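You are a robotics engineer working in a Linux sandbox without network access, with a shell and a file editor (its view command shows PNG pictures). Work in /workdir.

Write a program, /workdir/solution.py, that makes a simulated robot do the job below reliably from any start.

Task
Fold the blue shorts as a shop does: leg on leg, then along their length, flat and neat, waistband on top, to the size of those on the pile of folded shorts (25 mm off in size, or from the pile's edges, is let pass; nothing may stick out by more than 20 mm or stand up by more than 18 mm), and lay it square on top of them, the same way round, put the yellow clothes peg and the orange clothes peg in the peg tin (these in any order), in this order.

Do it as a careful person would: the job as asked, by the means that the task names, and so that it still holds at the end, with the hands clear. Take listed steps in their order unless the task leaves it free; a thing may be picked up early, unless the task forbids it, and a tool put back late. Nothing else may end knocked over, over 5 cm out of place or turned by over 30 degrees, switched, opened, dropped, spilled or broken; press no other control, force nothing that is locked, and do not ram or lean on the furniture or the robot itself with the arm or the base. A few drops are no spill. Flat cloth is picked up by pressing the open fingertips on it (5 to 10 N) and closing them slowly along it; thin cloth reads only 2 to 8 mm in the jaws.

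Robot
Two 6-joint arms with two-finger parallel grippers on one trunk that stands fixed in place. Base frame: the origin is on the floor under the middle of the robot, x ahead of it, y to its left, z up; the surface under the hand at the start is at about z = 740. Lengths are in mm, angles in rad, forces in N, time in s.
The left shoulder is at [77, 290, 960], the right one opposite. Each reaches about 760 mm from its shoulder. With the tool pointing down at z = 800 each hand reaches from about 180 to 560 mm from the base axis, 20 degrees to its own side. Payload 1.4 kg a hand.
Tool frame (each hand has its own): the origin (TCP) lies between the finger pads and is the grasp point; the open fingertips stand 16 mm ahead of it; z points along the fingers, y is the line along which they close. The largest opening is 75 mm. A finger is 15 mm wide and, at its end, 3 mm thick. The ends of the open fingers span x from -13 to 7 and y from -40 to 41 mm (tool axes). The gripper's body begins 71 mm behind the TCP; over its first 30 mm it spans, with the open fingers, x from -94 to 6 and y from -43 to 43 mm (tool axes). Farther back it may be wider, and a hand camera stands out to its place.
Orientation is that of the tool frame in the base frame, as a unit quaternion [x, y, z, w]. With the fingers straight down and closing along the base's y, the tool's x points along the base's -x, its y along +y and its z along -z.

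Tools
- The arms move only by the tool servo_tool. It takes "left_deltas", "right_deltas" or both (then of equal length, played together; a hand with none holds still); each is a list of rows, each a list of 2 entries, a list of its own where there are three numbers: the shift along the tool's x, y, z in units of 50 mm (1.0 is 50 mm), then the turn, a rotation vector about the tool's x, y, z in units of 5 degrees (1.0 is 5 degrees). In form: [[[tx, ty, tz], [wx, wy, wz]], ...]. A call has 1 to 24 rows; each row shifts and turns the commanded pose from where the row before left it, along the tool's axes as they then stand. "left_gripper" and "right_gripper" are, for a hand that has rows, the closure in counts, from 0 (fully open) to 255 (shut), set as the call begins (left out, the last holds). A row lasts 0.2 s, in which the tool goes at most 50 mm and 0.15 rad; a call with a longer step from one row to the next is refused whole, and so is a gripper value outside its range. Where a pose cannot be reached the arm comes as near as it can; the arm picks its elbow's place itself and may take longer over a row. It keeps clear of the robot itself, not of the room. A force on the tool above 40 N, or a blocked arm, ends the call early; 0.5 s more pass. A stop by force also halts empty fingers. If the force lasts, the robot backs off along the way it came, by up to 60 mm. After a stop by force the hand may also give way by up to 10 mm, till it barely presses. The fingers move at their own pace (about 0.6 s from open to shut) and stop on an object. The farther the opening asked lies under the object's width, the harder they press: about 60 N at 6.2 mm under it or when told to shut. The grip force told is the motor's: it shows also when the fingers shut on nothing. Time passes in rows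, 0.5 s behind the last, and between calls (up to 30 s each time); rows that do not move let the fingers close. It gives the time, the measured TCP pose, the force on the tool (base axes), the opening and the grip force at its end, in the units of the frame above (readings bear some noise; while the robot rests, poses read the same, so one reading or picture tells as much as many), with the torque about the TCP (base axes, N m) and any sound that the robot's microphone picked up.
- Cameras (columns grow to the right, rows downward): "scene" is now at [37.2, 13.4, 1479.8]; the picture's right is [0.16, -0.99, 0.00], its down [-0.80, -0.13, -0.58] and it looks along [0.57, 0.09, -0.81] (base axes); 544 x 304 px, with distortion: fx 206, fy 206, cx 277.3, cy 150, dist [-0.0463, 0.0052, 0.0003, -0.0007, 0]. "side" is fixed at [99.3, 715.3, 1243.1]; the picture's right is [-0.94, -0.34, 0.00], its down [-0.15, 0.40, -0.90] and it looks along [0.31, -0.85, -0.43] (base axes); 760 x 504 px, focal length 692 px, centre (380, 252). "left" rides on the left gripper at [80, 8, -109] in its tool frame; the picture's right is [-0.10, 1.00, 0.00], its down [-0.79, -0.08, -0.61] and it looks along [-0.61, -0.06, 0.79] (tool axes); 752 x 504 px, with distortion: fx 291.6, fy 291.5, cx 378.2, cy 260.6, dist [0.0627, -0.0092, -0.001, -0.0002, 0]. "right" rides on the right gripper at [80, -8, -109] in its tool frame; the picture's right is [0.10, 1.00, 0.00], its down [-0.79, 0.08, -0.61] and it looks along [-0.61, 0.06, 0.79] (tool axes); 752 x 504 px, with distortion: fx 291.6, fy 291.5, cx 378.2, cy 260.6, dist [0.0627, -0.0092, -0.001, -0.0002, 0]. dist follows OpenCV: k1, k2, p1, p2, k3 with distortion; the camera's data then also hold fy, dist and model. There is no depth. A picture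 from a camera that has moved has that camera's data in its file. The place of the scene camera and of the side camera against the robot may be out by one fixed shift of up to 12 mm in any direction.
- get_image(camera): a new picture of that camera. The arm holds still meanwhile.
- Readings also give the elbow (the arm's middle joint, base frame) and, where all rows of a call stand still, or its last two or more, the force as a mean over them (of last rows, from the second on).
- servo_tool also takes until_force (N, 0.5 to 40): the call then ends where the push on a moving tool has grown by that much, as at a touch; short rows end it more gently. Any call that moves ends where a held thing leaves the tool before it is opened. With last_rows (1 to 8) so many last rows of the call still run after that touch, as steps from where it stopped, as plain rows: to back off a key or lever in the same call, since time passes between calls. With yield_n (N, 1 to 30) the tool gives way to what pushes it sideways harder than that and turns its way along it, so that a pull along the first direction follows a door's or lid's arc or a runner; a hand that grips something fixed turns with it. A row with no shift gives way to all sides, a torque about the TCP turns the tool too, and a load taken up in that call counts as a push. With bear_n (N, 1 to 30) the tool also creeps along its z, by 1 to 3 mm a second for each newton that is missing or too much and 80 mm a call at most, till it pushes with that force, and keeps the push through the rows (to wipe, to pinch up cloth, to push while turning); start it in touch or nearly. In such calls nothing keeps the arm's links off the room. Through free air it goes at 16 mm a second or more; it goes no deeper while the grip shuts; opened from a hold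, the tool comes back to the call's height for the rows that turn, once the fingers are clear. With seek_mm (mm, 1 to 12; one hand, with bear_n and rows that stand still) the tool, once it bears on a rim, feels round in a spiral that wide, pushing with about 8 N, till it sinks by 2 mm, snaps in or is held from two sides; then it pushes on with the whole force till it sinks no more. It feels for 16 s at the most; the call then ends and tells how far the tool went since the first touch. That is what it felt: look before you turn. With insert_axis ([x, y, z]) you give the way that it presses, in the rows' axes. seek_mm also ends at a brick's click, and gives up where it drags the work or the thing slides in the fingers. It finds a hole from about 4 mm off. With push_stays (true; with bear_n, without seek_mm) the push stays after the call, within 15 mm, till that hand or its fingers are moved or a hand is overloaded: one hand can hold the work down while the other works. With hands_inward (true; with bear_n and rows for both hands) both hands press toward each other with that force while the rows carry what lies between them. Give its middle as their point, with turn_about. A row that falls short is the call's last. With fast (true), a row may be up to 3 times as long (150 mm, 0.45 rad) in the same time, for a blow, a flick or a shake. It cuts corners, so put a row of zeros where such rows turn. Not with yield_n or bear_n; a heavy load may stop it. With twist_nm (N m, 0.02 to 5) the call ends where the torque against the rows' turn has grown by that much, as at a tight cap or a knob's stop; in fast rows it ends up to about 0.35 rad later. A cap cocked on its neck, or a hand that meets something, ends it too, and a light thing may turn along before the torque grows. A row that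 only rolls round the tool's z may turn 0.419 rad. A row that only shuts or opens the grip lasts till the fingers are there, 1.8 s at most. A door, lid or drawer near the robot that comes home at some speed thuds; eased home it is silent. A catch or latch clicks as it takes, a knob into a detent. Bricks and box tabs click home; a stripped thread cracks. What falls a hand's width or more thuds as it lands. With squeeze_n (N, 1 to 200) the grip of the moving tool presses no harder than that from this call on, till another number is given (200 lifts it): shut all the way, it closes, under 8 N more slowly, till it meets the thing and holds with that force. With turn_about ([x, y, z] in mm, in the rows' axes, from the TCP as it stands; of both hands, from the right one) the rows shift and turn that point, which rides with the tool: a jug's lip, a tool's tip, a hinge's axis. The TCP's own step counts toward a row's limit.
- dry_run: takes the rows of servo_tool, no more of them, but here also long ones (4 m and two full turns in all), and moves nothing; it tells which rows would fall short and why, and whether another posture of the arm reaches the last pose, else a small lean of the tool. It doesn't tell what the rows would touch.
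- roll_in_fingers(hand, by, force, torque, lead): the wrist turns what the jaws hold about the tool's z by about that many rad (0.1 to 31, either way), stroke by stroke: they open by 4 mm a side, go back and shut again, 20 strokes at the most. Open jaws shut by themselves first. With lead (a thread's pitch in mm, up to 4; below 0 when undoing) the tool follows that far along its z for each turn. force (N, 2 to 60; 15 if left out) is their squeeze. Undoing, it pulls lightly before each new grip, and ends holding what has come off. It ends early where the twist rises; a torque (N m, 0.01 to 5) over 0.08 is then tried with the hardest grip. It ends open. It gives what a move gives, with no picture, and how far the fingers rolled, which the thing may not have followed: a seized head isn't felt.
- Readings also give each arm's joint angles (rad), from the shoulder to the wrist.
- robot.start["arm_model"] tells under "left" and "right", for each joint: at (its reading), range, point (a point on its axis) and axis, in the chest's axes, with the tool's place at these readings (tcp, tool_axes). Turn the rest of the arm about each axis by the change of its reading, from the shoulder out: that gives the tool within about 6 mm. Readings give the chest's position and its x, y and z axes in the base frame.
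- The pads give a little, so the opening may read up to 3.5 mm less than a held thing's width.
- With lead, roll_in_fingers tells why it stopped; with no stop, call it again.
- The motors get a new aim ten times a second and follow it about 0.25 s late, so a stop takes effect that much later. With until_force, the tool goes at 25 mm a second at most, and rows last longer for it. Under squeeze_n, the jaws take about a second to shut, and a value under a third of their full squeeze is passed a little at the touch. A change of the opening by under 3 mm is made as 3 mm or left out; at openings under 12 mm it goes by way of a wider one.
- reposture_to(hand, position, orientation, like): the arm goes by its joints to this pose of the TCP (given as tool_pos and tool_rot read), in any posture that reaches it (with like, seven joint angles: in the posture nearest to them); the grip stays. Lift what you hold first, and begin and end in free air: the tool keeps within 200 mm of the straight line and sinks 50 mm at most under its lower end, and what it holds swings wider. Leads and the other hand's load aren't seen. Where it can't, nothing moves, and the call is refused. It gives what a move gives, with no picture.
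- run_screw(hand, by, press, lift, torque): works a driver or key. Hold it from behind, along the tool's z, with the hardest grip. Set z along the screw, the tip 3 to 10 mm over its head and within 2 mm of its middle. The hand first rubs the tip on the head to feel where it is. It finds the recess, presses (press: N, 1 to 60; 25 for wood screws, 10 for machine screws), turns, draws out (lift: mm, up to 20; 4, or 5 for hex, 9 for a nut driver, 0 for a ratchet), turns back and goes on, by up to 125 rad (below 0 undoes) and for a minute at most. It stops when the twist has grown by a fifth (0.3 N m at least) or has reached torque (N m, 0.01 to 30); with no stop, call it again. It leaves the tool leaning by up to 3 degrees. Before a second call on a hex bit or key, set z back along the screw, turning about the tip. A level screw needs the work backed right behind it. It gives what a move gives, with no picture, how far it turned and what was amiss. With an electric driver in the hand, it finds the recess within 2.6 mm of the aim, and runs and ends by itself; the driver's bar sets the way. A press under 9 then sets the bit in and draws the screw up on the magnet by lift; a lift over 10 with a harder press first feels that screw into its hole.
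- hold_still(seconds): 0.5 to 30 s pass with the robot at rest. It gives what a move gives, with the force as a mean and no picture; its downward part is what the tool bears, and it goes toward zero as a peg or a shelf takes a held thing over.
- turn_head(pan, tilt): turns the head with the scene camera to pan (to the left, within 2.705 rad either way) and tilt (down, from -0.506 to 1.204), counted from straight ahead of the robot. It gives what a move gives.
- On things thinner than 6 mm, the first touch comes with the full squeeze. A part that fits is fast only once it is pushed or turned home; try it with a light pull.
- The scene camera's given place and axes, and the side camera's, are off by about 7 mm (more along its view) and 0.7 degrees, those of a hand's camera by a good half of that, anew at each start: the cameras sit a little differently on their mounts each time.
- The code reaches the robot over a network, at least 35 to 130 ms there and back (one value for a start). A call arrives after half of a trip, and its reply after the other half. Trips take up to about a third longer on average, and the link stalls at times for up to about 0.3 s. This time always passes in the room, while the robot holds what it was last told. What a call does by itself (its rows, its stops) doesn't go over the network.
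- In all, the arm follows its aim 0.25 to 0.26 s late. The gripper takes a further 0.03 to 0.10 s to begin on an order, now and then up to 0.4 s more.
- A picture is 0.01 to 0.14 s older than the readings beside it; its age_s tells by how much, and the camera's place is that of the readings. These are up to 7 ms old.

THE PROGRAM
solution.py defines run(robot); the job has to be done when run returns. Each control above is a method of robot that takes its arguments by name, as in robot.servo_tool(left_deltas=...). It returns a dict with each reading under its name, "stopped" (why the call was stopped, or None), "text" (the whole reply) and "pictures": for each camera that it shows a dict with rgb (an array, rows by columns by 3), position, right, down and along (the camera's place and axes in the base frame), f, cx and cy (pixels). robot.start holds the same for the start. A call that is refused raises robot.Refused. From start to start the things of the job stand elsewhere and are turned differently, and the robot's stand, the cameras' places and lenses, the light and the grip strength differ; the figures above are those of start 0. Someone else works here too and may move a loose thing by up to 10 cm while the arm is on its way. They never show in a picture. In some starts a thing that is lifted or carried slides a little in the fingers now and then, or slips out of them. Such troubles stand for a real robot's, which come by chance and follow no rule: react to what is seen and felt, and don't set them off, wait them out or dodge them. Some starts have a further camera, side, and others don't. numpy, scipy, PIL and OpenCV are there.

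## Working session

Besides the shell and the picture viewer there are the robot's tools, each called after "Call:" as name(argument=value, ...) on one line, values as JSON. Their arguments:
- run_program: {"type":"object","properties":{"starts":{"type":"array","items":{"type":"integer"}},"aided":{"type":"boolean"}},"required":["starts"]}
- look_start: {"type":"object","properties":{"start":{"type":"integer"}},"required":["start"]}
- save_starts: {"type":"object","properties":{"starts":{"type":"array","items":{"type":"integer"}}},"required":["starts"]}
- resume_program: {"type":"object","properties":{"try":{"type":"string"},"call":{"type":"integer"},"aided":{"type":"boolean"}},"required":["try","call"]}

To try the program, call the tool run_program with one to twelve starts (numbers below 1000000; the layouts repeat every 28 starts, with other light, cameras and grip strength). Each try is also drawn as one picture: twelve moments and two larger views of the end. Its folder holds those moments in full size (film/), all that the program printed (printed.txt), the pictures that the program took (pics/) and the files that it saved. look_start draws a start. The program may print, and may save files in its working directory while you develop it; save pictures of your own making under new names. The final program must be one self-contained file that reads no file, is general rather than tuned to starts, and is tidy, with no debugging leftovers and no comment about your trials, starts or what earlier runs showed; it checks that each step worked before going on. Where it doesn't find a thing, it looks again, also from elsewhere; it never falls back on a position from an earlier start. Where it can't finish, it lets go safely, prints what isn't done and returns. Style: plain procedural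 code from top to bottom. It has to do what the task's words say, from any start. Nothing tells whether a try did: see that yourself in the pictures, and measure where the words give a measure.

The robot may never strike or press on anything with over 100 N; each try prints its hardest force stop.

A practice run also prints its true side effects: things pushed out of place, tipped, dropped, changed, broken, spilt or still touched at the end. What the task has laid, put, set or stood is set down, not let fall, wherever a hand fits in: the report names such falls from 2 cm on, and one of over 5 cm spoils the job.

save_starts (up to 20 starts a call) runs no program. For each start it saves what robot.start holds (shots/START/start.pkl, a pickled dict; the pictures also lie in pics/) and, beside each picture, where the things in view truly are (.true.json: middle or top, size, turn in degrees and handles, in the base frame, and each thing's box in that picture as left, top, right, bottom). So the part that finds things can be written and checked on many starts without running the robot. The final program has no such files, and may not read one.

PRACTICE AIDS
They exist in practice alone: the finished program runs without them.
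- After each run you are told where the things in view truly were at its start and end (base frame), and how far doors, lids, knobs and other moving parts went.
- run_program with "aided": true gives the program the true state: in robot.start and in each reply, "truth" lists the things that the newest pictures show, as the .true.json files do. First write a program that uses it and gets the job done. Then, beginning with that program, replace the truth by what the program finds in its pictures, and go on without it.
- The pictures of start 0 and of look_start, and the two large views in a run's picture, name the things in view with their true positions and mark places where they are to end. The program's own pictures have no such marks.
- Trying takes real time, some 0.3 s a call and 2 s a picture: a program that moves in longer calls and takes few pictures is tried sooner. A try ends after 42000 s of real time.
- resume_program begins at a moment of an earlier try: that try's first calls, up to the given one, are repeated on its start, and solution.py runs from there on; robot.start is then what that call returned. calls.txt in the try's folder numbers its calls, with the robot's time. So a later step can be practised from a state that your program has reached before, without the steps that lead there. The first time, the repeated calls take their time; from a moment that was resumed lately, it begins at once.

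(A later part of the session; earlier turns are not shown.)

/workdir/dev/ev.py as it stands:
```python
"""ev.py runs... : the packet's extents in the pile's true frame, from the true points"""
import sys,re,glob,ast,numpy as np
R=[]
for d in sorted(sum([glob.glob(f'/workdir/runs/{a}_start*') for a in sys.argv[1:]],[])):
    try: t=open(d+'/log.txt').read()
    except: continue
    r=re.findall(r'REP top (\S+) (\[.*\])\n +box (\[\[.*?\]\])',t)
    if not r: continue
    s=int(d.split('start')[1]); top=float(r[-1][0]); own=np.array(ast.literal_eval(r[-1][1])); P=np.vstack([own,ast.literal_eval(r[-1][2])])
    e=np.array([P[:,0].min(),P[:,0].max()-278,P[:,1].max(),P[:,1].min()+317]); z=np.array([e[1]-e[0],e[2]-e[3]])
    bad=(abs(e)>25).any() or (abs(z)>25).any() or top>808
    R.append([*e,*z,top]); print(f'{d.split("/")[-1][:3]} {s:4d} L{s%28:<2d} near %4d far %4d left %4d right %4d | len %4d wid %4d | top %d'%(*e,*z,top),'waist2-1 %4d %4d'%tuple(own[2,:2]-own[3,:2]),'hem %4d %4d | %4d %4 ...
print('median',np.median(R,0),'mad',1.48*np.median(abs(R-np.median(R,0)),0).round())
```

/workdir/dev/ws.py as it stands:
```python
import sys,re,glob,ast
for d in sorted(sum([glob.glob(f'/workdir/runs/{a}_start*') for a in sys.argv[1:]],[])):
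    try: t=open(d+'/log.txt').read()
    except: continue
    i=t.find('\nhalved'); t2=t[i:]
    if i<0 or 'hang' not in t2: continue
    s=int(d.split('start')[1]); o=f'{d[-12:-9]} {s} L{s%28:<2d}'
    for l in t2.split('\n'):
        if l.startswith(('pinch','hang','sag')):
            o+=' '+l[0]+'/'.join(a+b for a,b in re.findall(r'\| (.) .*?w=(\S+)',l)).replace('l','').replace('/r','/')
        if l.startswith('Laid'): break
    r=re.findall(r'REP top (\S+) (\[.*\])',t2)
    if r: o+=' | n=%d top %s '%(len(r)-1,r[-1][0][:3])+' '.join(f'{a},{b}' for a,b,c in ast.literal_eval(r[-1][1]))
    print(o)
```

Call:
run_program(starts=[570,571,576,581,586,566,599,598,614,569,561,572], aided=true)

```text
start 570: the program ran to its end; ended at 144 s after 127 calls; force stops 0; side effects: none; picture: runs/034_start570/film.png
truly, at the start (base frame, mm): blue shorts middle [553.0, 160.0, 743.0], its own corners (two of the hem, then the upper outer ends) [[315.0, -157.0, 746.0], [315.0, 477.0, 746.0], [795.0, 358.0, 747.0], [794.0, -35.0, 750.0]], the middle of its top edge [795.0, 160.0, 743.0], 100% lying open; yellow clothes peg middle [377.0, -183.0, 748.0], turned 7.0 degrees; peg tin top [443.0, -288.0, 744.0], turned -108.0 degrees; orange clothes peg middle [320.0, -256.0, 748.0], turned 3.0 degrees; peg tin middle [443.0, -288.0, 765.0], turned -108.0 degrees; red stopper middle [443.0, -545.0, 785.0], turned -90.0 degrees; green stopper middle [495.0, -545.0, 785.0], turned -90.0 degrees; mustard lid middle [556.0, -545.0, 774.0], turned -90.0 degrees; folded red shorts middle [683.0, -305.0, 764.0], turned -87.0 degrees; folded beige shorts middle [677.0, -300.0, 748.0], turned -89.0 degrees; cruet post middle [615.0, -545.0, 806.0], turned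 -90.0 degrees; mustard pot middle [435.0, -655.0, 762.0], turned -90.0 degrees
truly, at the end (base frame, mm): blue shorts middle [669.0, -292.0, 782.0], its own corners (two of the hem, then the upper outer ends) [[728.0, -455.0, 774.0], [699.0, -432.0, 773.0], [819.0, -340.0, 791.0], [829.0, -328.0, 775.0]], the middle of its top edge [810.0, -153.0, 792.0], 30% lying open; yellow clothes peg middle [438.0, -294.0, 752.0], turned -12.0 degrees; peg tin top [441.0, -287.0, 744.0], turned -107.0 degrees; orange clothes peg middle [440.0, -269.0, 756.0], turned -2.0 degrees; red stopper middle [443.0, -545.0, 785.0], turned -90.0 degrees; mustard pot middle [435.0, -655.0, 762.0], turned -90.0 degrees; green stopper middle [495.0, -545.0, 785.0], turned -90.0 degrees; blue liner middle [435.0, -735.0, 767.0], turned -90.0 degrees; mustard lid middle [556.0, -545.0, 774.0], turned -90.0 degrees; peg tin middle [441.0, -287.0, 765.0], turned -107.0 degrees

start 571: the program ran to its end; ended at 145 s after 126 calls; force stops 0; side effects: none; picture: runs/034_start571/film.png
truly, at the start (base frame, mm): blue shorts middle [553.0, 160.0, 743.0], its own corners (two of the hem, then the upper outer ends) [[315.0, -157.0, 746.0], [315.0, 477.0, 746.0], [795.0, 358.0, 747.0], [794.0, -35.0, 750.0]], the middle of its top edge [795.0, 160.0, 743.0], 100% lying open; yellow clothes peg middle [382.0, -192.0, 748.0], turned -15.0 degrees; peg tin top [405.0, -388.0, 744.0], turned -102.0 degrees; orange clothes peg middle [402.0, -269.0, 748.0], turned 25.0 degrees; red stopper middle [443.0, -545.0, 785.0], turned -90.0 degrees; mustard pot middle [435.0, -655.0, 762.0], turned -90.0 degrees; green stopper middle [495.0, -545.0, 785.0], turned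 -90.0 degrees; blue liner middle [435.0, -735.0, 767.0], turned -90.0 degrees; peg tin middle [405.0, -388.0, 765.0], turned -102.0 degrees; mustard lid middle [556.0, -545.0, 774.0], turned -90.0 degrees; cruet post middle [615.0, -545.0, 806.0], turned -90.0 degrees; gallery plate middle [575.0, -682.0, 748.0], turned -90.0 degrees
truly, at the end (base frame, mm): blue shorts middle [647.0, -319.0, 782.0], its own corners (two of the hem, then the upper outer ends) [[694.0, -507.0, 779.0], [669.0, -481.0, 773.0], [786.0, -383.0, 790.0], [797.0, -366.0, 775.0]], the middle of its top edge [800.0, -197.0, 794.0], 31% lying open; yellow clothes peg middle [404.0, -392.0, 752.0], turned 12.0 degrees; peg tin top [403.0, -385.0, 744.0], turned -100.0 degrees; orange clothes peg middle [399.0, -365.0, 753.0], turned 14.0 degrees; red stopper middle [443.0, -545.0, 785.0], turned -90.0 degrees; peg tin middle [403.0, -385.0, 765.0], turned -100.0 degrees; green stopper middle [495.0, -545.0, 785.0], turned -90.0 degrees; mustard pot middle [435.0, -655.0, 762.0], turned -90.0 degrees; blue liner middle [435.0, -735.0, 767.0], turned -90.0 degrees; mustard lid middle [556.0, -545.0, 774.0], turned -90.0 degrees; cruet post middle [615.0, -545.0, 806.0], turned -90.0 degrees

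start 576: the program ran to its end; ended at 173 s after 144 calls; force stops 0; side effects: none; picture: runs/034_start576/film.png
truly, at the start (base frame, mm): blue shorts middle [553.0, 210.0, 743.0], its own corners (two of the hem, then the upper outer ends) [[315.0, -107.0, 746.0], [315.0, 527.0, 746.0], [795.0, 408.0, 747.0], [794.0, 15.0, 750.0]], the middle of its top edge [795.0, 210.0, 743.0], 100% lying open; yellow clothes peg middle [346.0, -133.0, 748.0], turned -8.0 degrees; peg tin top [423.0, -335.0, 744.0], turned -122.0 degrees; orange clothes peg middle [451.0, -217.0, 748.0], turned 26.0 degrees; peg tin middle [423.0, -335.0, 765.0], turned -122.0 degrees; red stopper middle [443.0, -495.0, 785.0], turned -90.0 degrees; green stopper middle [495.0, -495.0, 785.0], turned -90.0 degrees; folded red shorts middle [669.0, -263.0, 764.0], turned -93.0 degrees; folded beige shorts middle [664.0, -257.0, 748.0], turned -95.0 degrees; mustard lid middle [556.0, -495.0, 774.0], turned -90.0 degrees; cruet post middle [615.0, -495.0, 806.0], turned -90.0 degrees
truly, at the end (base frame, mm): blue shorts middle [652.0, -252.0, 781.0], its own corners (two of the hem, then the upper outer ends) [[716.0, -437.0, 765.0], [687.0, -398.0, 773.0], [789.0, -303.0, 787.0], [793.0, -316.0, 780.0]], the middle of its top edge [797.0, -125.0, 788.0], 31% lying open; yellow clothes peg middle [436.0, -343.0, 752.0], turned -9.0 degrees; peg tin top [433.0, -332.0, 744.0], turned -121.0 degrees; orange clothes peg middle [432.0, -322.0, 753.0], turned 0.0 degrees; red stopper middle [443.0, -495.0, 785.0], turned -90.0 degrees; mustard pot middle [435.0, -605.0, 762.0], turned -90.0 degrees; green stopper middle [495.0, -495.0, 785.0], turned -90.0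 degrees; peg tin middle [433.0, -332.0, 765.0], turned -121.0 degrees; blue liner middle [435.0, -685.0, 767.0], turned -90.0 degrees; mustard lid middle [556.0, -495.0, 774.0], turned -90.0 degrees; cruet post middle [615.0, -495.0, 806.0], turned -90.0 degrees

start 581: the program ran to its end; ended at 171 s after 141 calls; force stops 0; side effects: none; picture: runs/034_start581/film.png
truly, at the start (base frame, mm): blue shorts middle [553.0, 210.0, 743.0], its own corners (two of the hem, then the upper outer ends) [[315.0, -107.0, 746.0], [315.0, 527.0, 746.0], [795.0, 408.0, 747.0], [794.0, 15.0, 750.0]], the middle of its top edge [795.0, 210.0, 743.0], 100% lying open; yellow clothes peg middle [351.0, -143.0, 748.0], turned 14.0 degrees; peg tin top [353.0, -331.0, 744.0], turned -83.0 degrees; orange clothes peg middle [392.0, -205.0, 748.0], turned -17.0 degrees; peg tin middle [353.0, -331.0, 765.0], turned -83.0 degrees; folded red shorts middle [611.0, -267.0, 764.0], turned -88.0 degrees; red stopper middle [443.0, -495.0, 785.0], turned -90.0 degrees; folded beige shorts middle [604.0, -262.0, 748.0], turned -90.0 degrees; green stopper middle [495.0, -495.0, 785.0], turned -90.0 degrees
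truly, at the end (base frame, mm): blue shorts middle [600.0, -263.0, 780.0], its own corners (two of the hem, then the upper outer ends) [[678.0, -410.0, 770.0], [655.0, -423.0, 746.0], [744.0, -338.0, 761.0], [752.0, -316.0, 744.0]], the middle of its top edge [759.0, -149.0, 776.0], 31% lying open; yellow clothes peg middle [354.0, -334.0, 752.0], turned -10.0 degrees; peg tin top [353.0, -331.0, 744.0], turned -83.0 degrees; orange clothes peg middle [354.0, -312.0, 753.0], turned -3.0 degrees; red stopper middle [443.0, -495.0, 785.0], turned -90.0 degrees; peg tin middle [353.0, -331.0, 765.0], turned -83.0 degrees; mustard pot middle [435.0, -605.0, 762.0], turned -90.0 degrees; green stopper middle [495.0, -495.0, 785.0], turned -90.0 degrees; blue liner middle [435.0, -685.0, 767.0], turned -90.0 degrees; mustard lid middle [556.0, -495.0, 774.0], turned -90.0 degrees

start 586: the program ran to its end; ended at 150 s after 124 calls; force stops 0; side effects: none; picture: runs/034_start586/film.png
truly, at the start (base frame, mm): blue shorts middle [553.0, 160.0, 743.0], its own corners (two of the hem, then the upper outer ends) [[315.0, -157.0, 746.0], [315.0, 477.0, 746.0], [795.0, 358.0, 747.0], [794.0, -35.0, 750.0]], the middle of its top edge [795.0, 160.0, 743.0], 100% lying open; yellow clothes peg middle [354.0, -192.0, 748.0], turned 18.0 degrees; peg tin top [383.0, -371.0, 744.0], turned -91.0 degrees; orange clothes peg middle [316.0, -262.0, 748.0], turned -164.0 degrees; peg tin middle [383.0, -371.0, 765.0], turned -91.0 degrees; red stopper middle [443.0, -545.0, 785.0], turned -90.0 degrees; folded red shorts middle [614.0, -321.0, 764.0], turned -91.0 degrees; folded beige shorts middle [608.0, -315.0, 748.0], turned -93.0 degrees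; green stopper middle [495.0, -545.0, 785.0], turned -90.0 degrees; mustard lid middle [556.0, -545.0, 774.0], turned -90.0 degrees; cruet post middle [615.0, -545.0, 806.0], turned -90.0 degrees; mustard pot middle [435.0, -655.0, 762.0], turned -90.0 degrees
truly, at the end (base frame, mm): blue shorts middle [599.0, -303.0, 781.0], its own corners (two of the hem, then the upper outer ends) [[670.0, -490.0, 778.0], [644.0, -488.0, 765.0], [745.0, -345.0, 790.0], [757.0, -354.0, 778.0]], the middle of its top edge [744.0, -163.0, 788.0], 32% lying open; yellow clothes peg middle [382.0, -387.0, 752.0], turned 12.0 degrees; peg tin top [380.0, -370.0, 744.0], turned -91.0 degrees; orange clothes peg middle [376.0, -353.0, 752.0], turned -156.0 degrees; red stopper middle [443.0, -545.0, 785.0], turned -90.0 degrees; peg tin middle [380.0, -370.0, 765.0], turned -91.0 degrees; green stopper middle [495.0, -545.0, 785.0], turned -90.0 degrees; mustard pot middle [435.0, -655.0, 762.0], turned -90.0 degrees; blue liner middle [435.0, -735.0, 767.0], turned -90.0 degrees; mustard lid middle [556.0, -545.0, 774.0], turned -90.0 degrees

start 566: the program ran to its end; ended at 163 s after 125 calls; force stops 0; side effects: none; picture: runs/034_start566/film.png
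truly, at the start (base frame, mm): blue shorts middle [553.0, 210.0, 743.0], its own corners (two of the hem, then the upper outer ends) [[315.0, -107.0, 746.0], [315.0, 527.0, 746.0], [795.0, 408.0, 747.0], [794.0, 15.0, 750.0]], the middle of its top edge [795.0, 210.0, 743.0], 100% lying open; yellow clothes peg middle [296.0, -163.0, 748.0], turned 95.0 degrees; peg tin top [358.0, -329.0, 744.0], turned -77.0 degrees; orange clothes peg middle [389.0, -164.0, 748.0], turned 31.0 degrees; peg tin middle [358.0, -329.0, 765.0], turned -77.0 degrees; red stopper middle [443.0, -495.0, 785.0], turned -90.0 degrees; folded red shorts middle [622.0, -274.0, 764.0], turned -87.0 degrees; folded beige shorts middle [615.0, -268.0, 748.0], turned -90.0 degrees; green stopper middle [495.0, -495.0, 785.0], turned -90.0 degrees; mustard lid middle [556.0, -495.0, 774.0], turned -90.0 degrees; cruet post middle [615.0, -495.0, 806.0], turned -90.0 degrees
truly, at the end (base frame, mm): blue shorts middle [600.0, -251.0, 781.0], its own corners (two of the hem, then the upper outer ends) [[684.0, -426.0, 779.0], [670.0, -431.0, 772.0], [752.0, -296.0, 791.0], [764.0, -279.0, 777.0]], the middle of its top edge [742.0, -108.0, 794.0], 32% lying open; yellow clothes peg middle [363.0, -348.0, 752.0], turned 179.0 degrees; peg tin top [361.0, -330.0, 744.0], turned -79.0 degrees; orange clothes peg middle [356.0, -326.0, 753.0], turned -2.0 degrees; red stopper middle [443.0, -495.0, 785.0], turned -90.0 degrees; peg tin middle [361.0, -330.0, 765.0], turned -79.0 degrees; mustard pot middle [435.0, -605.0, 762.0], turned -90.0 degrees; green stopper middle [495.0, -495.0, 785.0], turned -90.0 degrees; blue liner middle [435.0, -685.0, 767.0], turned -90.0 degrees; mustard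 lid middle [556.0, -495.0, 774.0], turned -90.0 degrees

start 599: the program ran to its end; ended at 156 s after 127 calls; force stops 0; side effects: none; picture: runs/034_start599/film.png
truly, at the start (base frame, mm): blue shorts middle [553.0, 160.0, 743.0], its own corners (two of the hem, then the upper outer ends) [[315.0, -157.0, 746.0], [315.0, 477.0, 746.0], [795.0, 358.0, 747.0], [794.0, -35.0, 750.0]], the middle of its top edge [795.0, 160.0, 743.0], 100% lying open; yellow clothes peg middle [382.0, -192.0, 748.0], turned -15.0 degrees; peg tin top [405.0, -388.0, 744.0], turned -102.0 degrees; orange clothes peg middle [402.0, -269.0, 748.0], turned 25.0 degrees; peg tin middle [405.0, -388.0, 765.0], turned -102.0 degrees; red stopper middle [443.0, -545.0, 785.0], turned -90.0 degrees; folded red shorts middle [659.0, -338.0, 764.0], turned -93.0 degrees; folded beige shorts middle [653.0, -332.0, 748.0], turned -95.0 degrees; green stopper middle [495.0, -545.0, 785.0], turned -90.0 degrees; mustard lid middle [556.0, -545.0, 774.0], turned -90.0 degrees; cruet post middle [615.0, -545.0, 806.0], turned -90.0 degrees
truly, at the end (base frame, mm): blue shorts middle [649.0, -329.0, 781.0], its own corners (two of the hem, then the upper outer ends) [[699.0, -516.0, 763.0], [652.0, -499.0, 747.0], [802.0, -375.0, 789.0], [805.0, -383.0, 777.0]], the middle of its top edge [799.0, -190.0, 784.0], 32% lying open; yellow clothes peg middle [402.0, -404.0, 752.0], turned 0.0 degrees; peg tin top [403.0, -389.0, 744.0], turned -102.0 degrees; orange clothes peg middle [404.0, -382.0, 752.0], turned 11.0 degrees; red stopper middle [443.0, -545.0, 785.0], turned -90.0 degrees; peg tin middle [403.0, -389.0, 765.0], turned -102.0 degrees;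 green stopper middle [495.0, -545.0, 785.0], turned -90.0 degrees; mustard pot middle [435.0, -655.0, 762.0], turned -90.0 degrees; blue liner middle [435.0, -735.0, 767.0], turned -90.0 degrees; mustard lid middle [556.0, -545.0, 774.0], turned -90.0 degrees

start 598: the program ran to its end; ended at 157 s after 126 calls; force stops 0; side effects: none; picture: runs/034_start598/film.png
truly, at the start (base frame, mm): blue shorts middle [553.0, 160.0, 743.0], its own corners (two of the hem, then the upper outer ends) [[315.0, -157.0, 746.0], [315.0, 477.0, 746.0], [795.0, 358.0, 747.0], [794.0, -35.0, 750.0]], the middle of its top edge [795.0, 160.0, 743.0], 100% lying open; yellow clothes peg middle [377.0, -183.0, 748.0], turned 7.0 degrees; peg tin top [443.0, -288.0, 744.0], turned -108.0 degrees; orange clothes peg middle [320.0, -256.0, 748.0], turned 3.0 degrees; peg tin middle [443.0, -288.0, 765.0], turned -108.0 degrees
truly, at the end (base frame, mm): blue shorts middle [665.0, -293.0, 782.0], its own corners (two of the hem, then the upper outer ends) [[645.0, -434.0, 773.0], [627.0, -410.0, 773.0], [822.0, -335.0, 777.0], [842.0, -287.0, 771.0]], the middle of its top edge [799.0, -145.0, 796.0], 31% lying open; yellow clothes peg middle [428.0, -307.0, 752.0], turned 7.0 degrees; peg tin top [430.0, -290.0, 744.0], turned -107.0 degrees; orange clothes peg middle [424.0, -278.0, 752.0], turned 4.0 degrees; red stopper middle [443.0, -545.0, 785.0], turned -90.0 degrees; mustard pot middle [435.0, -655.0, 762.0], turned -90.0 degrees; green stopper middle [495.0, -545.0, 785.0], turned -90.0 degrees; blue liner middle [435.0, -735.0, 767.0], turned -90.0 degrees; mustard lid middle [556.0, -545.0, 774.0], turned -90.0 degrees; peg tin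 middle [430.0, -290.0, 765.0], turned -107.0 degrees

start 614: the program ran to its end; ended at 156 s after 127 calls; force stops 0; side effects: none; picture: runs/034_start614/film.png
truly, at the start (base frame, mm): blue shorts middle [553.0, 160.0, 743.0], its own corners (two of the hem, then the upper outer ends) [[315.0, -157.0, 746.0], [315.0, 477.0, 746.0], [795.0, 358.0, 747.0], [794.0, -35.0, 750.0]], the middle of its top edge [795.0, 160.0, 743.0], 100% lying open; yellow clothes peg middle [354.0, -192.0, 748.0], turned 18.0 degrees; peg tin top [383.0, -371.0, 744.0], turned -91.0 degrees; orange clothes peg middle [316.0, -262.0, 748.0], turned -164.0 degrees; peg tin middle [383.0, -371.0, 765.0], turned -91.0 degrees; red stopper middle [443.0, -545.0, 785.0], turned -90.0 degrees; folded red shorts middle [614.0, -321.0, 764.0], turned -91.0 degrees; folded beige shorts middle [608.0, -315.0, 748.0], turned -93.0 degrees; green stopper middle [495.0, -545.0, 785.0], turned -90.0 degrees; mustard lid middle [556.0, -545.0, 774.0], turned -90.0 degrees; cruet post middle [615.0, -545.0, 806.0], turned -90.0 degrees; mustard pot middle [435.0, -655.0, 762.0], turned -90.0 degrees
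truly, at the end (base frame, mm): blue shorts middle [598.0, -305.0, 781.0], its own corners (two of the hem, then the upper outer ends) [[665.0, -478.0, 780.0], [655.0, -486.0, 770.0], [744.0, -369.0, 787.0], [760.0, -356.0, 777.0]], the middle of its top edge [754.0, -183.0, 795.0], 32% lying open; yellow clothes peg middle [384.0, -389.0, 752.0], turned 13.0 degrees; peg tin top [381.0, -370.0, 744.0], turned -91.0 degrees; orange clothes peg middle [383.0, -362.0, 752.0], turned 180.0 degrees; red stopper middle [443.0, -545.0, 785.0], turned -90.0 degrees; peg tin middle [381.0, -370.0, 765.0], turned -91.0 degrees; green stopper middle [495.0, -545.0, 785.0], turned -90.0 degrees; mustard pot middle [435.0, -655.0, 762.0], turned -90.0 degrees; blue liner middle [435.0, -735.0, 767.0], turned -90.0 degrees; mustard lid middle [556.0, -545.0, 774.0], turned -90.0 degrees

start 569: the program ran to its end; ended at 159 s after 124 calls; force stops 0; side effects: none; picture: runs/034_start569/film.png
truly, at the start (base frame, mm): blue shorts middle [453.0, 210.0, 743.0], its own corners (two of the hem, then the upper outer ends) [[215.0, -107.0, 746.0], [215.0, 527.0, 746.0], [695.0, 408.0, 747.0], [694.0, 15.0, 750.0]], the middle of its top edge [695.0, 210.0, 743.0], 100% lying open; yellow clothes peg middle [256.0, -135.0, 748.0], turned -13.0 degrees; peg tin top [344.0, -357.0, 744.0], turned -104.0 degrees; orange clothes peg middle [363.0, -168.0, 748.0], turned 34.0 degrees; peg tin middle [344.0, -357.0, 765.0], turned -104.0 degrees; red stopper middle [343.0, -495.0, 785.0], turned -90.0 degrees; folded red shorts middle [614.0, -248.0, 764.0], turned -88.0 degrees; folded beige shorts middle [607.0, -243.0, 748.0], turned -90.0 degrees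; green stopper middle [395.0, -495.0, 785.0], turned -90.0 degrees; mustard lid middle [456.0, -495.0, 774.0], turned -90.0 degrees
truly, at the end (base frame, mm): blue shorts middle [579.0, -235.0, 782.0], its own corners (two of the hem, then the upper outer ends) [[665.0, -407.0, 779.0], [651.0, -389.0, 773.0], [731.0, -265.0, 794.0], [744.0, -262.0, 779.0]], the middle of its top edge [708.0, -79.0, 792.0], 31% lying open; yellow clothes peg middle [337.0, -384.0, 752.0], turned -4.0 degrees; peg tin top [342.0, -362.0, 744.0], turned -103.0 degrees; orange clothes peg middle [344.0, -354.0, 752.0], turned 0.0 degrees; red stopper middle [343.0, -495.0, 785.0], turned -90.0 degrees; green stopper middle [395.0, -495.0, 785.0], turned -90.0 degrees; mustard pot middle [335.0, -605.0, 762.0], turned -90.0 degrees; blue liner middle [335.0, -685.0, 767.0], turned -90.0 degrees; peg tin middle [342.0, -362.0, 765.0], turned -103.0 degrees; mustard lid middle [456.0, -495.0, 774.0], turned -90.0 degrees; cruet post middle [515.0, -495.0, 806.0], turned -90.0 degrees; gallery plate middle [475.0, -632.0, 748.0], turned -90.0 degrees

start 561: the program ran to its end; ended at 164 s after 127 calls; force stops 0; side effects: none; picture: runs/034_start561/film.png
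truly, at the start (base frame, mm): blue shorts middle [503.0, 310.0, 743.0], its own corners (two of the hem, then the upper outer ends) [[265.0, -7.0, 746.0], [265.0, 627.0, 746.0], [745.0, 508.0, 747.0], [744.0, 115.0, 750.0]], the middle of its top edge [745.0, 310.0, 743.0], 100% lying open; yellow clothes peg middle [370.0, -46.0, 748.0], turned -35.0 degrees; peg tin top [327.0, -240.0, 744.0], turned -105.0 degrees; orange clothes peg middle [353.0, -119.0, 748.0], turned -5.0 degrees; peg tin middle [327.0, -240.0, 765.0], turned -105.0 degrees; red stopper middle [393.0, -395.0, 785.0], turned -90.0 degrees; green stopper middle [445.0, -395.0, 785.0], turned -90.0 degrees; folded red shorts middle [599.0, -162.0, 764.0], turned -91.0 degrees; folded beige shorts middle [593.0, -157.0, 748.0], turned -93.0 degrees; mustard lid middle [506.0, -395.0, 774.0], turned -90.0 degrees; cruet post middle [565.0, -395.0, 806.0], turned -90.0 degrees; mustard pot middle [385.0, -505.0, 762.0], turned -90.0 degrees
truly, at the end (base frame, mm): blue shorts middle [575.0, -146.0, 781.0], its own corners (two of the hem, then the upper outer ends) [[662.0, -321.0, 783.0], [654.0, -300.0, 773.0], [717.0, -198.0, 793.0], [731.0, -196.0, 779.0]], the middle of its top edge [716.0, -9.0, 793.0], 31% lying open; yellow clothes peg middle [357.0, -263.0, 753.0], turned 30.0 degrees; peg tin top [345.0, -248.0, 744.0], turned -94.0 degrees; orange clothes peg middle [341.0, -229.0, 753.0], turned 13.0 degrees; mustard pot middle [385.0, -505.0, 762.0], turned -90.0 degrees; red stopper middle [393.0, -395.0, 785.0], turned -90.0 degrees; blue liner middle [385.0, -585.0, 767.0], turned -90.0 degrees; green stopper middle [445.0, -395.0, 785.0], turned -90.0 degrees; mustard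 lid middle [506.0, -395.0, 774.0], turned -90.0 degrees; peg tin middle [345.0, -248.0, 765.0], turned -94.0 degrees; gallery plate middle [525.0, -532.0, 748.0], turned -90.0 degrees; cruet post middle [565.0, -395.0, 806.0], turned -90.0 degrees; cruet base middle [500.0, -740.0, 768.0], turned -90.0 degrees

start 572: the program ran to its end; ended at 147 s after 122 calls; force stops 0; side effects: none; picture: runs/034_start572/film.png
truly, at the start (base frame, mm): blue shorts middle [553.0, 210.0, 743.0], its own corners (two of the hem, then the upper outer ends) [[315.0, -107.0, 746.0], [315.0, 527.0, 746.0], [795.0, 408.0, 747.0], [794.0, 15.0, 750.0]], the middle of its top edge [795.0, 210.0, 743.0], 100% lying open; yellow clothes peg middle [371.0, -149.0, 748.0], turned 10.0 degrees; peg tin top [377.0, -335.0, 744.0], turned -98.0 degrees; orange clothes peg middle [354.0, -221.0, 748.0], turned -1.0 degrees; peg tin middle [377.0, -335.0, 765.0], turned -98.0 degrees; folded red shorts middle [598.0, -293.0, 764.0], turned -87.0 degrees; red stopper middle [443.0, -495.0, 785.0], turned -90.0 degrees; folded beige shorts middle [592.0, -288.0, 748.0], turned -90.0 degrees; green stopper middle [495.0, -495.0, 785.0], turned -90.0 degrees
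truly, at the end (base frame, mm): blue shorts middle [582.0, -283.0, 781.0], its own corners (two of the hem, then the upper outer ends) [[641.0, -468.0, 776.0], [624.0, -442.0, 773.0], [734.0, -332.0, 784.0], [750.0, -315.0, 776.0]], the middle of its top edge [726.0, -147.0, 798.0], 32% lying open; yellow clothes peg middle [376.0, -356.0, 752.0], turned 1.0 degrees; peg tin top [378.0, -336.0, 744.0], turned -98.0 degrees; orange clothes peg middle [381.0, -327.0, 752.0], turned -5.0 degrees; red stopper middle [443.0, -495.0, 785.0], turned -90.0 degrees; mustard pot middle [435.0, -605.0, 762.0], turned -90.0 degrees; peg tin middle [378.0, -336.0, 765.0], turned -98.0 degrees; green stopper middle [495.0, -495.0, 785.0], turned -90.0 degrees; blue liner middle [435.0, -685.0, 767.0], turned -90.0 degrees; mustard lid middle [556.0, -495.0, 774.0], turned -90.0 degrees
```

```bash
cd /workdir/dev; python ev.py 034; python ws.py 034; python ov.py 034 | cut -c1-130; python top.py t34 034 last 4 1.3 570 571 576 581 586 566 599 598 614 569 561 572
```

```text
034  561 L1  near   -5 far   -6 left   -3 right    1 | len   -1 wid   -4 | top 803 waist2-1  -14   -2 hem  205 -316 |  196 -295 n=1 
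034  566 L6  near    2 far    3 left    8 right    0 | len    1 wid    8 | top 800 waist2-1  -13  -17 hem  193 -313 |  179 -317 n=1 
034  569 L9  near  -13 far  -10 left    8 right   -2 | len    3 wid   10 | top 804 waist2-1  -13   -2 hem  184 -319 |  171 -300 n=1 
034  570 L10 near    9 far    6 left   -8 right    7 | len   -3 wid  -15 | top 806 waist2-1  -11  -11 hem  176 -310 |  148 -286 n=1 
034  571 L11 near  -10 far    0 left   -2 right   -8 | len   10 wid    6 | top 803 waist2-1  -10  -17 hem  183 -325 |  156 -300 n=1 
034  572 L12 near    2 far   12 left   -9 right  -18 | len   10 wid    9 | top 799 waist2-1  -17  -16 hem  173 -335 |  157 -308 n=1 
034  576 L16 near   -8 far  -12 left  -11 right  -12 | len   -4 wid    1 | top 798 waist2-1   -5   12 hem  195 -329 |  164 -292 n=1 
034  581 L21 near   29 far   41 left  -27 right    0 | len   12 wid  -27 | top 804 waist2-1   -8  -22 hem  233 -305 |  210 -317 n=3 BAD
034  586 L26 near    3 far    5 left    2 right   -9 | len    2 wid   11 | top 802 waist2-1  -13    8 hem  198 -326 |  172 -324 n=1 
034  598 L10 near  -12 far   21 left   14 right   16 | len   33 wid   -2 | top 808 waist2-1  -23  -47 hem   94 -285 |   78 -260 n=1 BAD
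034  599 L11 near    6 far    9 left   -3 right  -17 | len    3 wid   14 | top 799 waist2-1   -3    8 hem  188 -334 |  140 -319 n=1 
034  614 L26 near   -6 far    8 left   -8 right   -5 | len   14 wid   -3 | top 797 waist2-1  -16  -14 hem  193 -314 |  183 -322 n=1 
median [ -1.5   5.5  -3.   -3.5   3.    3.5 802.5] mad [10.36  8.88  8.88  7.4   8.88  8.88  4.44]
034 561 L1  p8.4/6.6 h7.3/6.3 s6.3/5.9 s5.9/5.2 | n=1 top 803 205,-316 196,-295 258,-192 272,-190 253,-3
034 566 L6  p7.4/7.4 h6.7/7.0 s6.7/6.7 s6.7/6.3 | n=1 top 800 193,-313 179,-317 268,-187 281,-170 268,1
034 569 L9  p8.7/6.1 h8.1/5.5 s7.5/5.2 s7.0/5.2 | n=1 top 804 184,-319 171,-300 255,-179 268,-177 239,8
034 570 L10 p9.2/6.2 h7.2/5.3 s7.0/5.3 s6.9/5.1 | n=1 top 806 176,-310 148,-286 273,-200 284,-189 274,-13
034 571 L11 p7.0/7.6 h6.3/7.4 s6.0/7.1 s5.0/7.0 | n=1 top 803 183,-325 156,-300 268,-196 278,-179 272,-10
034 572 L12 p8.2/6.3 h7.3/5.6 s7.3/5.6 s7.3/5.3 | n=1 top 799 173,-335 157,-308 273,-204 290,-188 274,-19
034 576 L16 p8.6/9.7 h8.4/8.6 s8.4/8.1 s8.1/7.8 | n=1 top 798 195,-329 164,-292 261,-192 266,-204 260,-13
034 581 L21 p7.7/8.2 h7.2/7.4 s7.0/7.4 s6.7/7.2 | n=3 top 804 233,-305 210,-317 301,-234 309,-212 319,-45
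034 586 L26 p8.0/6.4 h7.4/6.1 s7.0/4.8 s7.0/4.5 | n=1 top 802 198,-326 172,-324 270,-180 283,-188 266,2
034 598 L10 p9.0/7.0 h8.2/6.6 s7.8/6.2 s7.4/5.1 | n=1 top 808 94,-285 78,-260 276,-195 299,-148 263,-4
034 599 L11 p7.6/7.1 h6.9/6.9 s6.7/6.7 s6.4/6.4 | n=1 top 799 188,-334 140,-319 284,-187 287,-195 271,-3
034 614 L26 p8.9/6.7 h5.5/6.3 s5.5/6.3 s5.2/5.9 | n=1 top 797 193,-314 183,-322 270,-204 286,-190 277,-18
tilt  0 L1  034_start561 | lower hem drag   -2 | hem dv   15 du    0 | waist dv    4 neck  -23 | err -22   6 pinch v 283 w 3.5 | w
tilt  0 L9  034_start569 | lower hem drag   -2 | hem dv   20 du    6 | waist dv    9 neck  -17 | err -26  15 pinch v 282 w 4.1 | w
tilt 10 L12 034_start572 | lower hem drag   -3 | hem dv   -1 du    1 | waist dv  -10 neck  -26 | err  15  11 pinch v 283 w 4.0 | w
tilt 15 L6  034_start566 | lower hem drag   -3 | hem dv   -2 du   10 | waist dv   -4 neck  -27 | err  -5  -3 pinch v 288 w 6.3 | w
tilt 15 L16 034_start576 | lower hem drag   -8 | hem dv    2 du   14 | waist dv   12 neck   -9 | err  29 -13 pinch v 287 w 4.9 | w
tilt 20 L21 034_start581 | lower hem drag   -9 | hem dv  -15 du    6 | waist dv  -13 neck  -34 | err  -8 -19 pinch v 289 w 16.3 | 
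tilt 20 L26 034_start614 | lower hem drag   -4 | hem dv   -7 du    6 | waist dv   -6 neck  -18 | err  24  -4 pinch v 288 w 6.7 | w
tilt 25 L10 034_start570 | lower hem drag   -4 | hem dv   -4 du    7 | waist dv   -2 neck  -28 | err   2   5 pinch v 290 w 5.5 | w
tilt 25 L10 034_start598 | lower hem drag  -11 | hem dv  -11 du   -6 | waist dv  -27 neck  -50 | err  -3   3 pinch v 287 w 7.4 | w
tilt 25 L11 034_start571 | lower hem drag   -6 | hem dv  -26 du   16 | waist dv  -12 neck  -18 | err  27  -9 pinch v 288 w 4.1 | w
tilt 25 L11 034_start599 | lower hem drag   -4 | hem dv   -7 du   16 | waist dv   14 neck  -11 | err  31  -8 pinch v 288 w 4.4 | w
tilt 25 L26 034_start586 | lower hem drag   -5 | hem dv    2 du   14 | waist dv   12 neck  -14 | err  27  -5 pinch v 289 w 3.5 | w
```

View /workdir/view/t34.png

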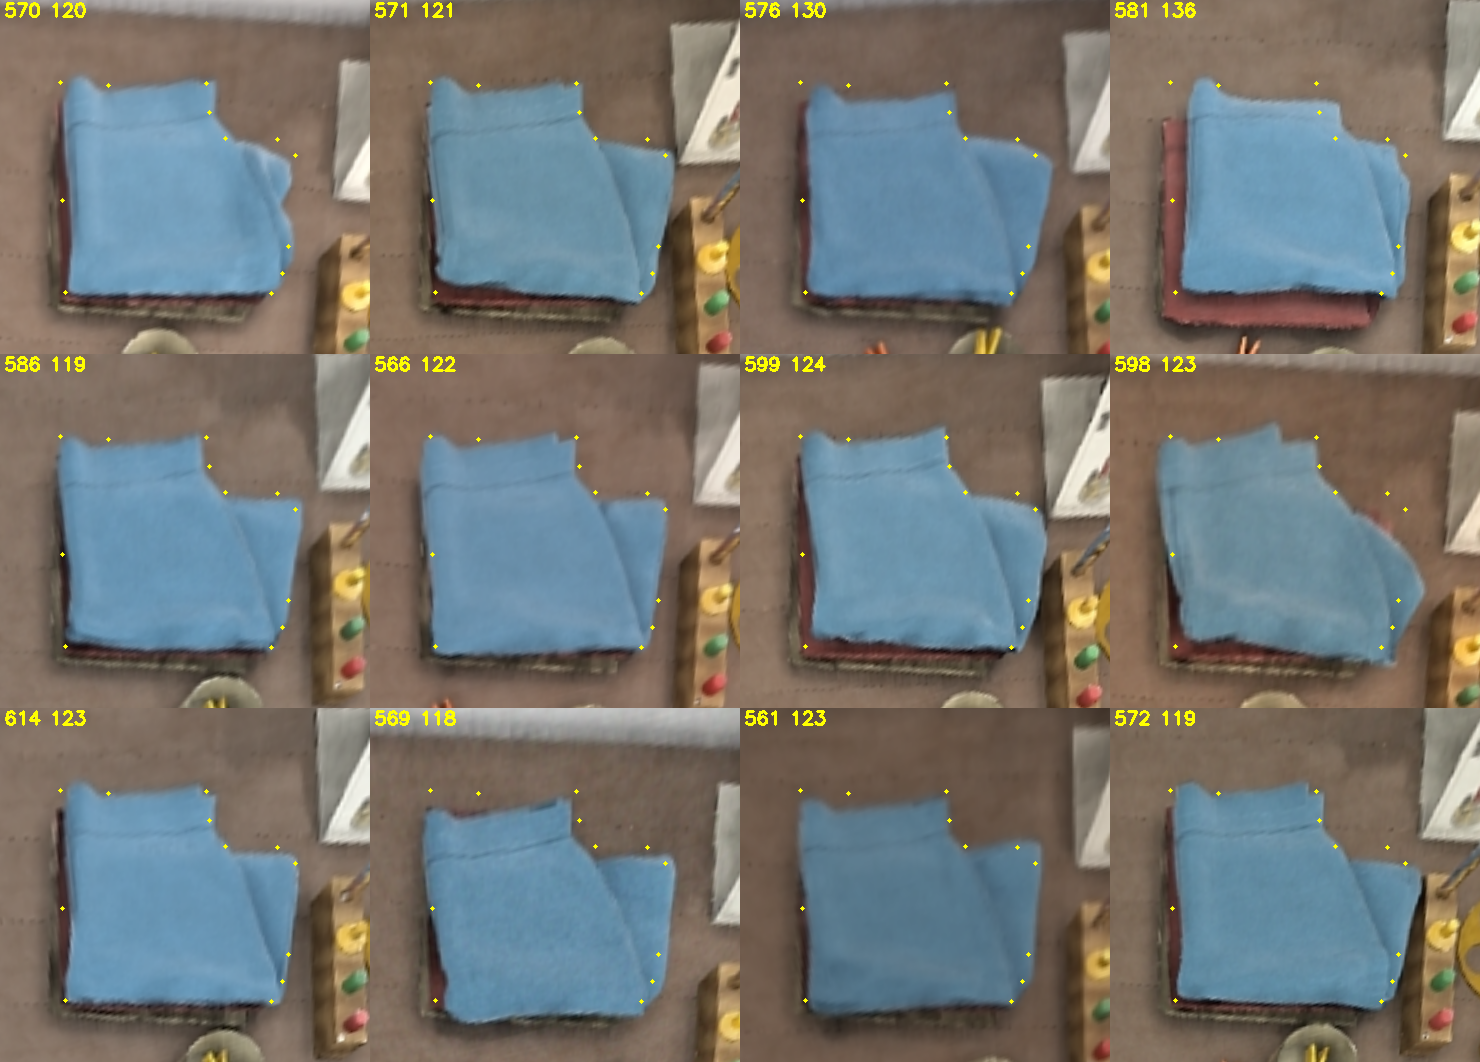

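```bash
cd /workdir/runs; sed -n '1,/^On the pile/p' 034_start581/log.txt | cut -c1-170 | grep -v 'box\|dry'; echo;  sed -n '/^pile/,/^On the pile/p' 034_start598/log.txt | cut -c1-170 | grep -v 'box\|dry'
```

```text
flat [315.1 194.3  -0.1]
    true top 757.0 [[315, -107, 746], [315, 527, 746], [795, 408, 747], [794, 15, 750], [795, 210, 743]]
  mount [0.8 2.3 0. ]
  locate left blue True [-0. -8.  7.] [-3.2  1.7  0.9]
  locate left blue True [ -4. -19.   8.] [-1.1  0.   0.9]
press t=17 | l [343 480 750] d=[ 9  5 25] Fz=18 w=53.8
pinch t=19 | l [354 484 750] d=[20  9 25] Fz=18 w=16.3
press t=37 | l [420 -97 757] d=[11 -1 27] Fz=8 w=17.3
press t=45 | l [ 387 -100  757] d=[ 8 -5 27] Fz=10 w=17.8
pile [ 471.1 -123.     2.5] true [ 466.6 -113.9    2. ]
halved [296.3 183.9  -0.8] scene err [ 2.2 13.3 10.9]
    true top 765.0 [[291, -116, 742], [297, -131, 758], [768, -15, 754], [772, -2, 747], [771, 176, 760]]
  locate left red False [0. 0. 0.] [0. 0. 0.]
  locate right red True [  2.   2. -14.] [-0.1  1.5  0.4]
  locate left red True [-13.  16.  16.] [-3.8 -0.4  0.4]
  locate left blue True [13.  2.  1.] [0.7 3.  1.2]
  locate right blue True [ -6.  -2. -10.] [ 0.1  2.5 -1.2]
press t=67 | l [505 153 752] d=[ 3 -2 28] Fz=11 w=74.9 | r [497 -62 741] d=[ 3  4 17] Fz=3 w=74.9
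pinch t=74 | l [511 147 752] d=[ 9 -8 28] Fz=9 w=7.7 | r [505 -56 739] d=[11  9 29] Fz=7 w=8.2
hang t=78 | l [ 464   58 1072] d=[-11  -3 -33] Fz=-4 w=7.2 | r [ 505 -159 1072] d=[ -1  13 -13] Fz=1 w=7.4
  grips [ -23.1 -246.1]
pile [ 472.5 -124.1    2. ] true [ 466.6 -113.9    2. ]
sag t=80 | l [ 561 -143 1109] d=[ -5  -1 -24] Fz=-3 w=7.0 | r [ 576 -360 1122] d=[  0   5 -11] Fz=2 w=7.4
sag t=86 | l [ 505 -143  809] d=[  5   4 -17] Fz=-2 w=6.7 | r [ 512 -361  802] d=[  2   9 -11] Fz=-4 w=7.2
    REP top 832.0 [[204, -316, 775], [189, -326, 767], [281, -248, 771], [289, -230, 754], [318, -62, 784]]
Laid out: waistband at 288 (least 284), left edge at -37.
sag t=90 | l [ 562 -148 1123] d=[ -4   1 -10] Fz=-2 w=6.5 | r [ 570 -366 1120] d=[ -5   6 -13] Fz=-2 w=7.2
sag t=96 | l [ 510 -146  805] d=[ 9  3 -7] Fz=-2 w=6.2 | r [ 513 -361  805] d=[  3  10 -10] Fz=-4 w=7.0
    REP top 835.0 [[202, -320, 778], [186, -332, 766], [280, -255, 765], [287, -234, 745], [322, -70, 775]]
Laid out: waistband at 284 (least 280), left edge at -40.
sag t=100 | l [ 564 -147 1124] d=[-2  2 -9] Fz=-2 w=6.0 | r [ 574 -367 1120] d=[ -2   4 -13] Fz=-2 w=7.0
sag t=106 | l [ 511 -146  805] d=[11  2 -6] Fz=-2 w=5.0 | r [ 514 -359  806] d=[ 4 11 -9] Fz=-4 w=6.7
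    REP top 835.0 [[231, -315, 758], [202, -323, 743], [310, -254, 757], [323, -233, 744], [348, -65, 756]]
Laid out: waistband at 264 (least 260), left edge at -36.
sag t=108 | l [ 485 -154  803] d=[22 -2 14] Fz=-2 w=5.3 | r [ 509 -374  798] d=[5 0 5] Fz=1 w=6.7
sag t=108 | l [ 476 -151  803] d=[24 -6 20] Fz=-2 w=5.3 | r [ 508 -370  795] d=[ 4 -3  8] Fz=3 w=6.7
release t=111 | l [ 469 -150  798] d=[19 -9 21] Fz=0 w=22.1 | r [ 508 -368  792] d=[ 4 -4  8] Fz=1 w=21.8
    REP top 804.0 [[233, -305, 770], [210, -317, 746], [301, -234, 761], [309, -212, 744], [319, -45, 776]]
On the pile: waistband at 256 (least 254), left edge at -24.

pile [ 540.6 -154.9    3. ] true [ 535.9 -154.5    3. ]
halved [284.7 142.2  -2.2] scene err [-1.6 -0.2 -3.1]
    true top 766.0 [[282, -168, 742], [276, -179, 756], [746, -81, 742], [764, -54, 747], [758, 110, 765]]
  locate left red True [-15.  18.  16.] [-5.1 -4.  -2. ]
  locate right red True [ 5. 16.  4.] [5.7 0.9 2. ]
  locate left blue True [-11.  -3.  -1.] [-4.3 -0.9 -2.4]
  locate right blue True [20. 28. -6.] [ 2.   1.7 -3.3]
press t=63 | l [494  99 746] d=[ 9 -1 22] Fz=6 w=74.9 | r [ 479 -114  739] d=[ 3  5 15] Fz=6 w=74.9
pinch t=71 | l [503  91 744] d=[18 -9 30] Fz=7 w=9.0 | r [ 481 -110  737] d=[ 5  9 25] Fz=10 w=7.0
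hang t=75 | l [ 475   10 1090] d=[ -9  -4 -17] Fz=-5 w=8.2 | r [ 464 -231 1081] d=[ -1  11 -18] Fz=-4 w=6.6
  grips [ -24.5 -247.5]
pile None true [ 535.9 -154.5    3. ]
sag t=78 | l [ 587 -177 1112] d=[ -3   0 -21] Fz=-2 w=7.8 | r [ 598 -398 1122] d=[ -4   2 -11] Fz=2 w=6.2
sag t=84 | l [ 572 -174  805] d=[  2   4 -18] Fz=-6 w=7.4 | r [ 588 -399  814] d=[7 2 1] Fz=-2 w=5.1
    REP top 835.0 [[94, -285, 773], [81, -259, 773], [289, -183, 774], [308, -135, 763], [266, 5, 796]]
Laid out: waistband at 285 (least 276), left edge at 24.
sag t=85 | l [ 569 -177  804] d=[5 4 3] Fz=2 w=7.4 | r [ 557 -404  786] d=[7 1 4] Fz=-1 w=5.1
sag t=86 | l [ 568 -177  804] d=[7 4 9] Fz=2 w=7.4 | r [ 558 -403  787] d=[8 1 6] Fz=0 w=5.1
release t=92 | l [ 565 -180  802] d=[ 5  1 14] Fz=4 w=22.2 | r [ 554 -403  784] d=[5 2 4] Fz=0 w=22.2
    REP top 808.0 [[94, -285, 773], [78, -260, 773], [276, -195, 777], [299, -148, 771], [263, -4, 796]]
On the pile: waistband at 280 (least 272), left edge at 16.
```

View /workdir/runs/034_start581/film.png

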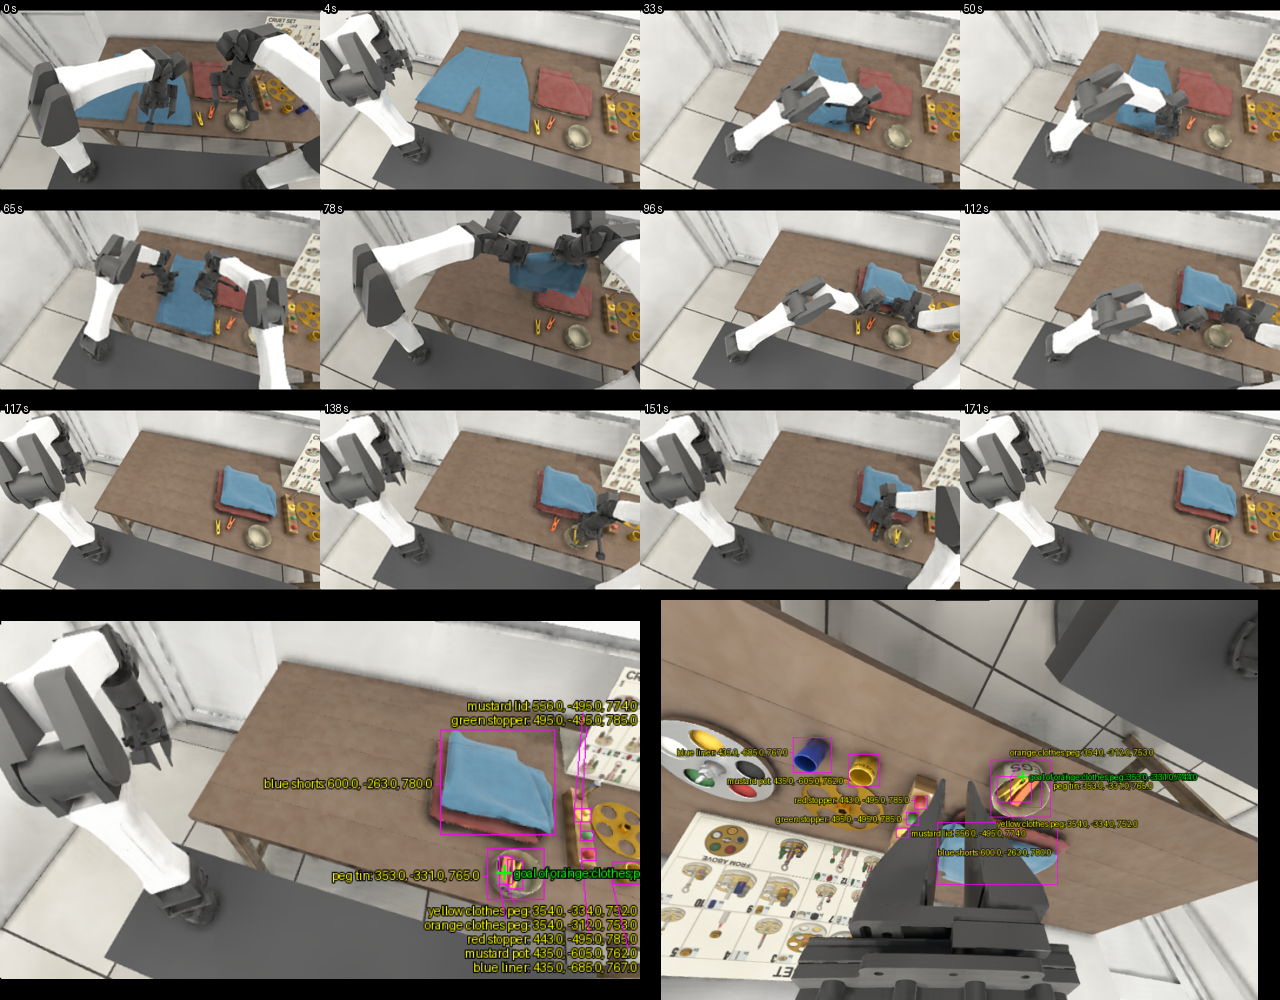

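```bash
cd /workdir/dev; ls ../runs/034_start581/pics | grep scene.png | tr '\n' ' '; python top.py a 034 3,5,6,7,8,9 3 1.0 581
```

```text
000_scene.png 003_scene.png 004_scene.png 005_scene.png 050_scene.png 051_scene.png 074_scene.png 081_scene.png 089_scene.png 097_scene.png 106_scene.png 107_scene.png 108_scene.png 109_scene.png 134_scene.png 135_scene.png 136_scene.png 
```

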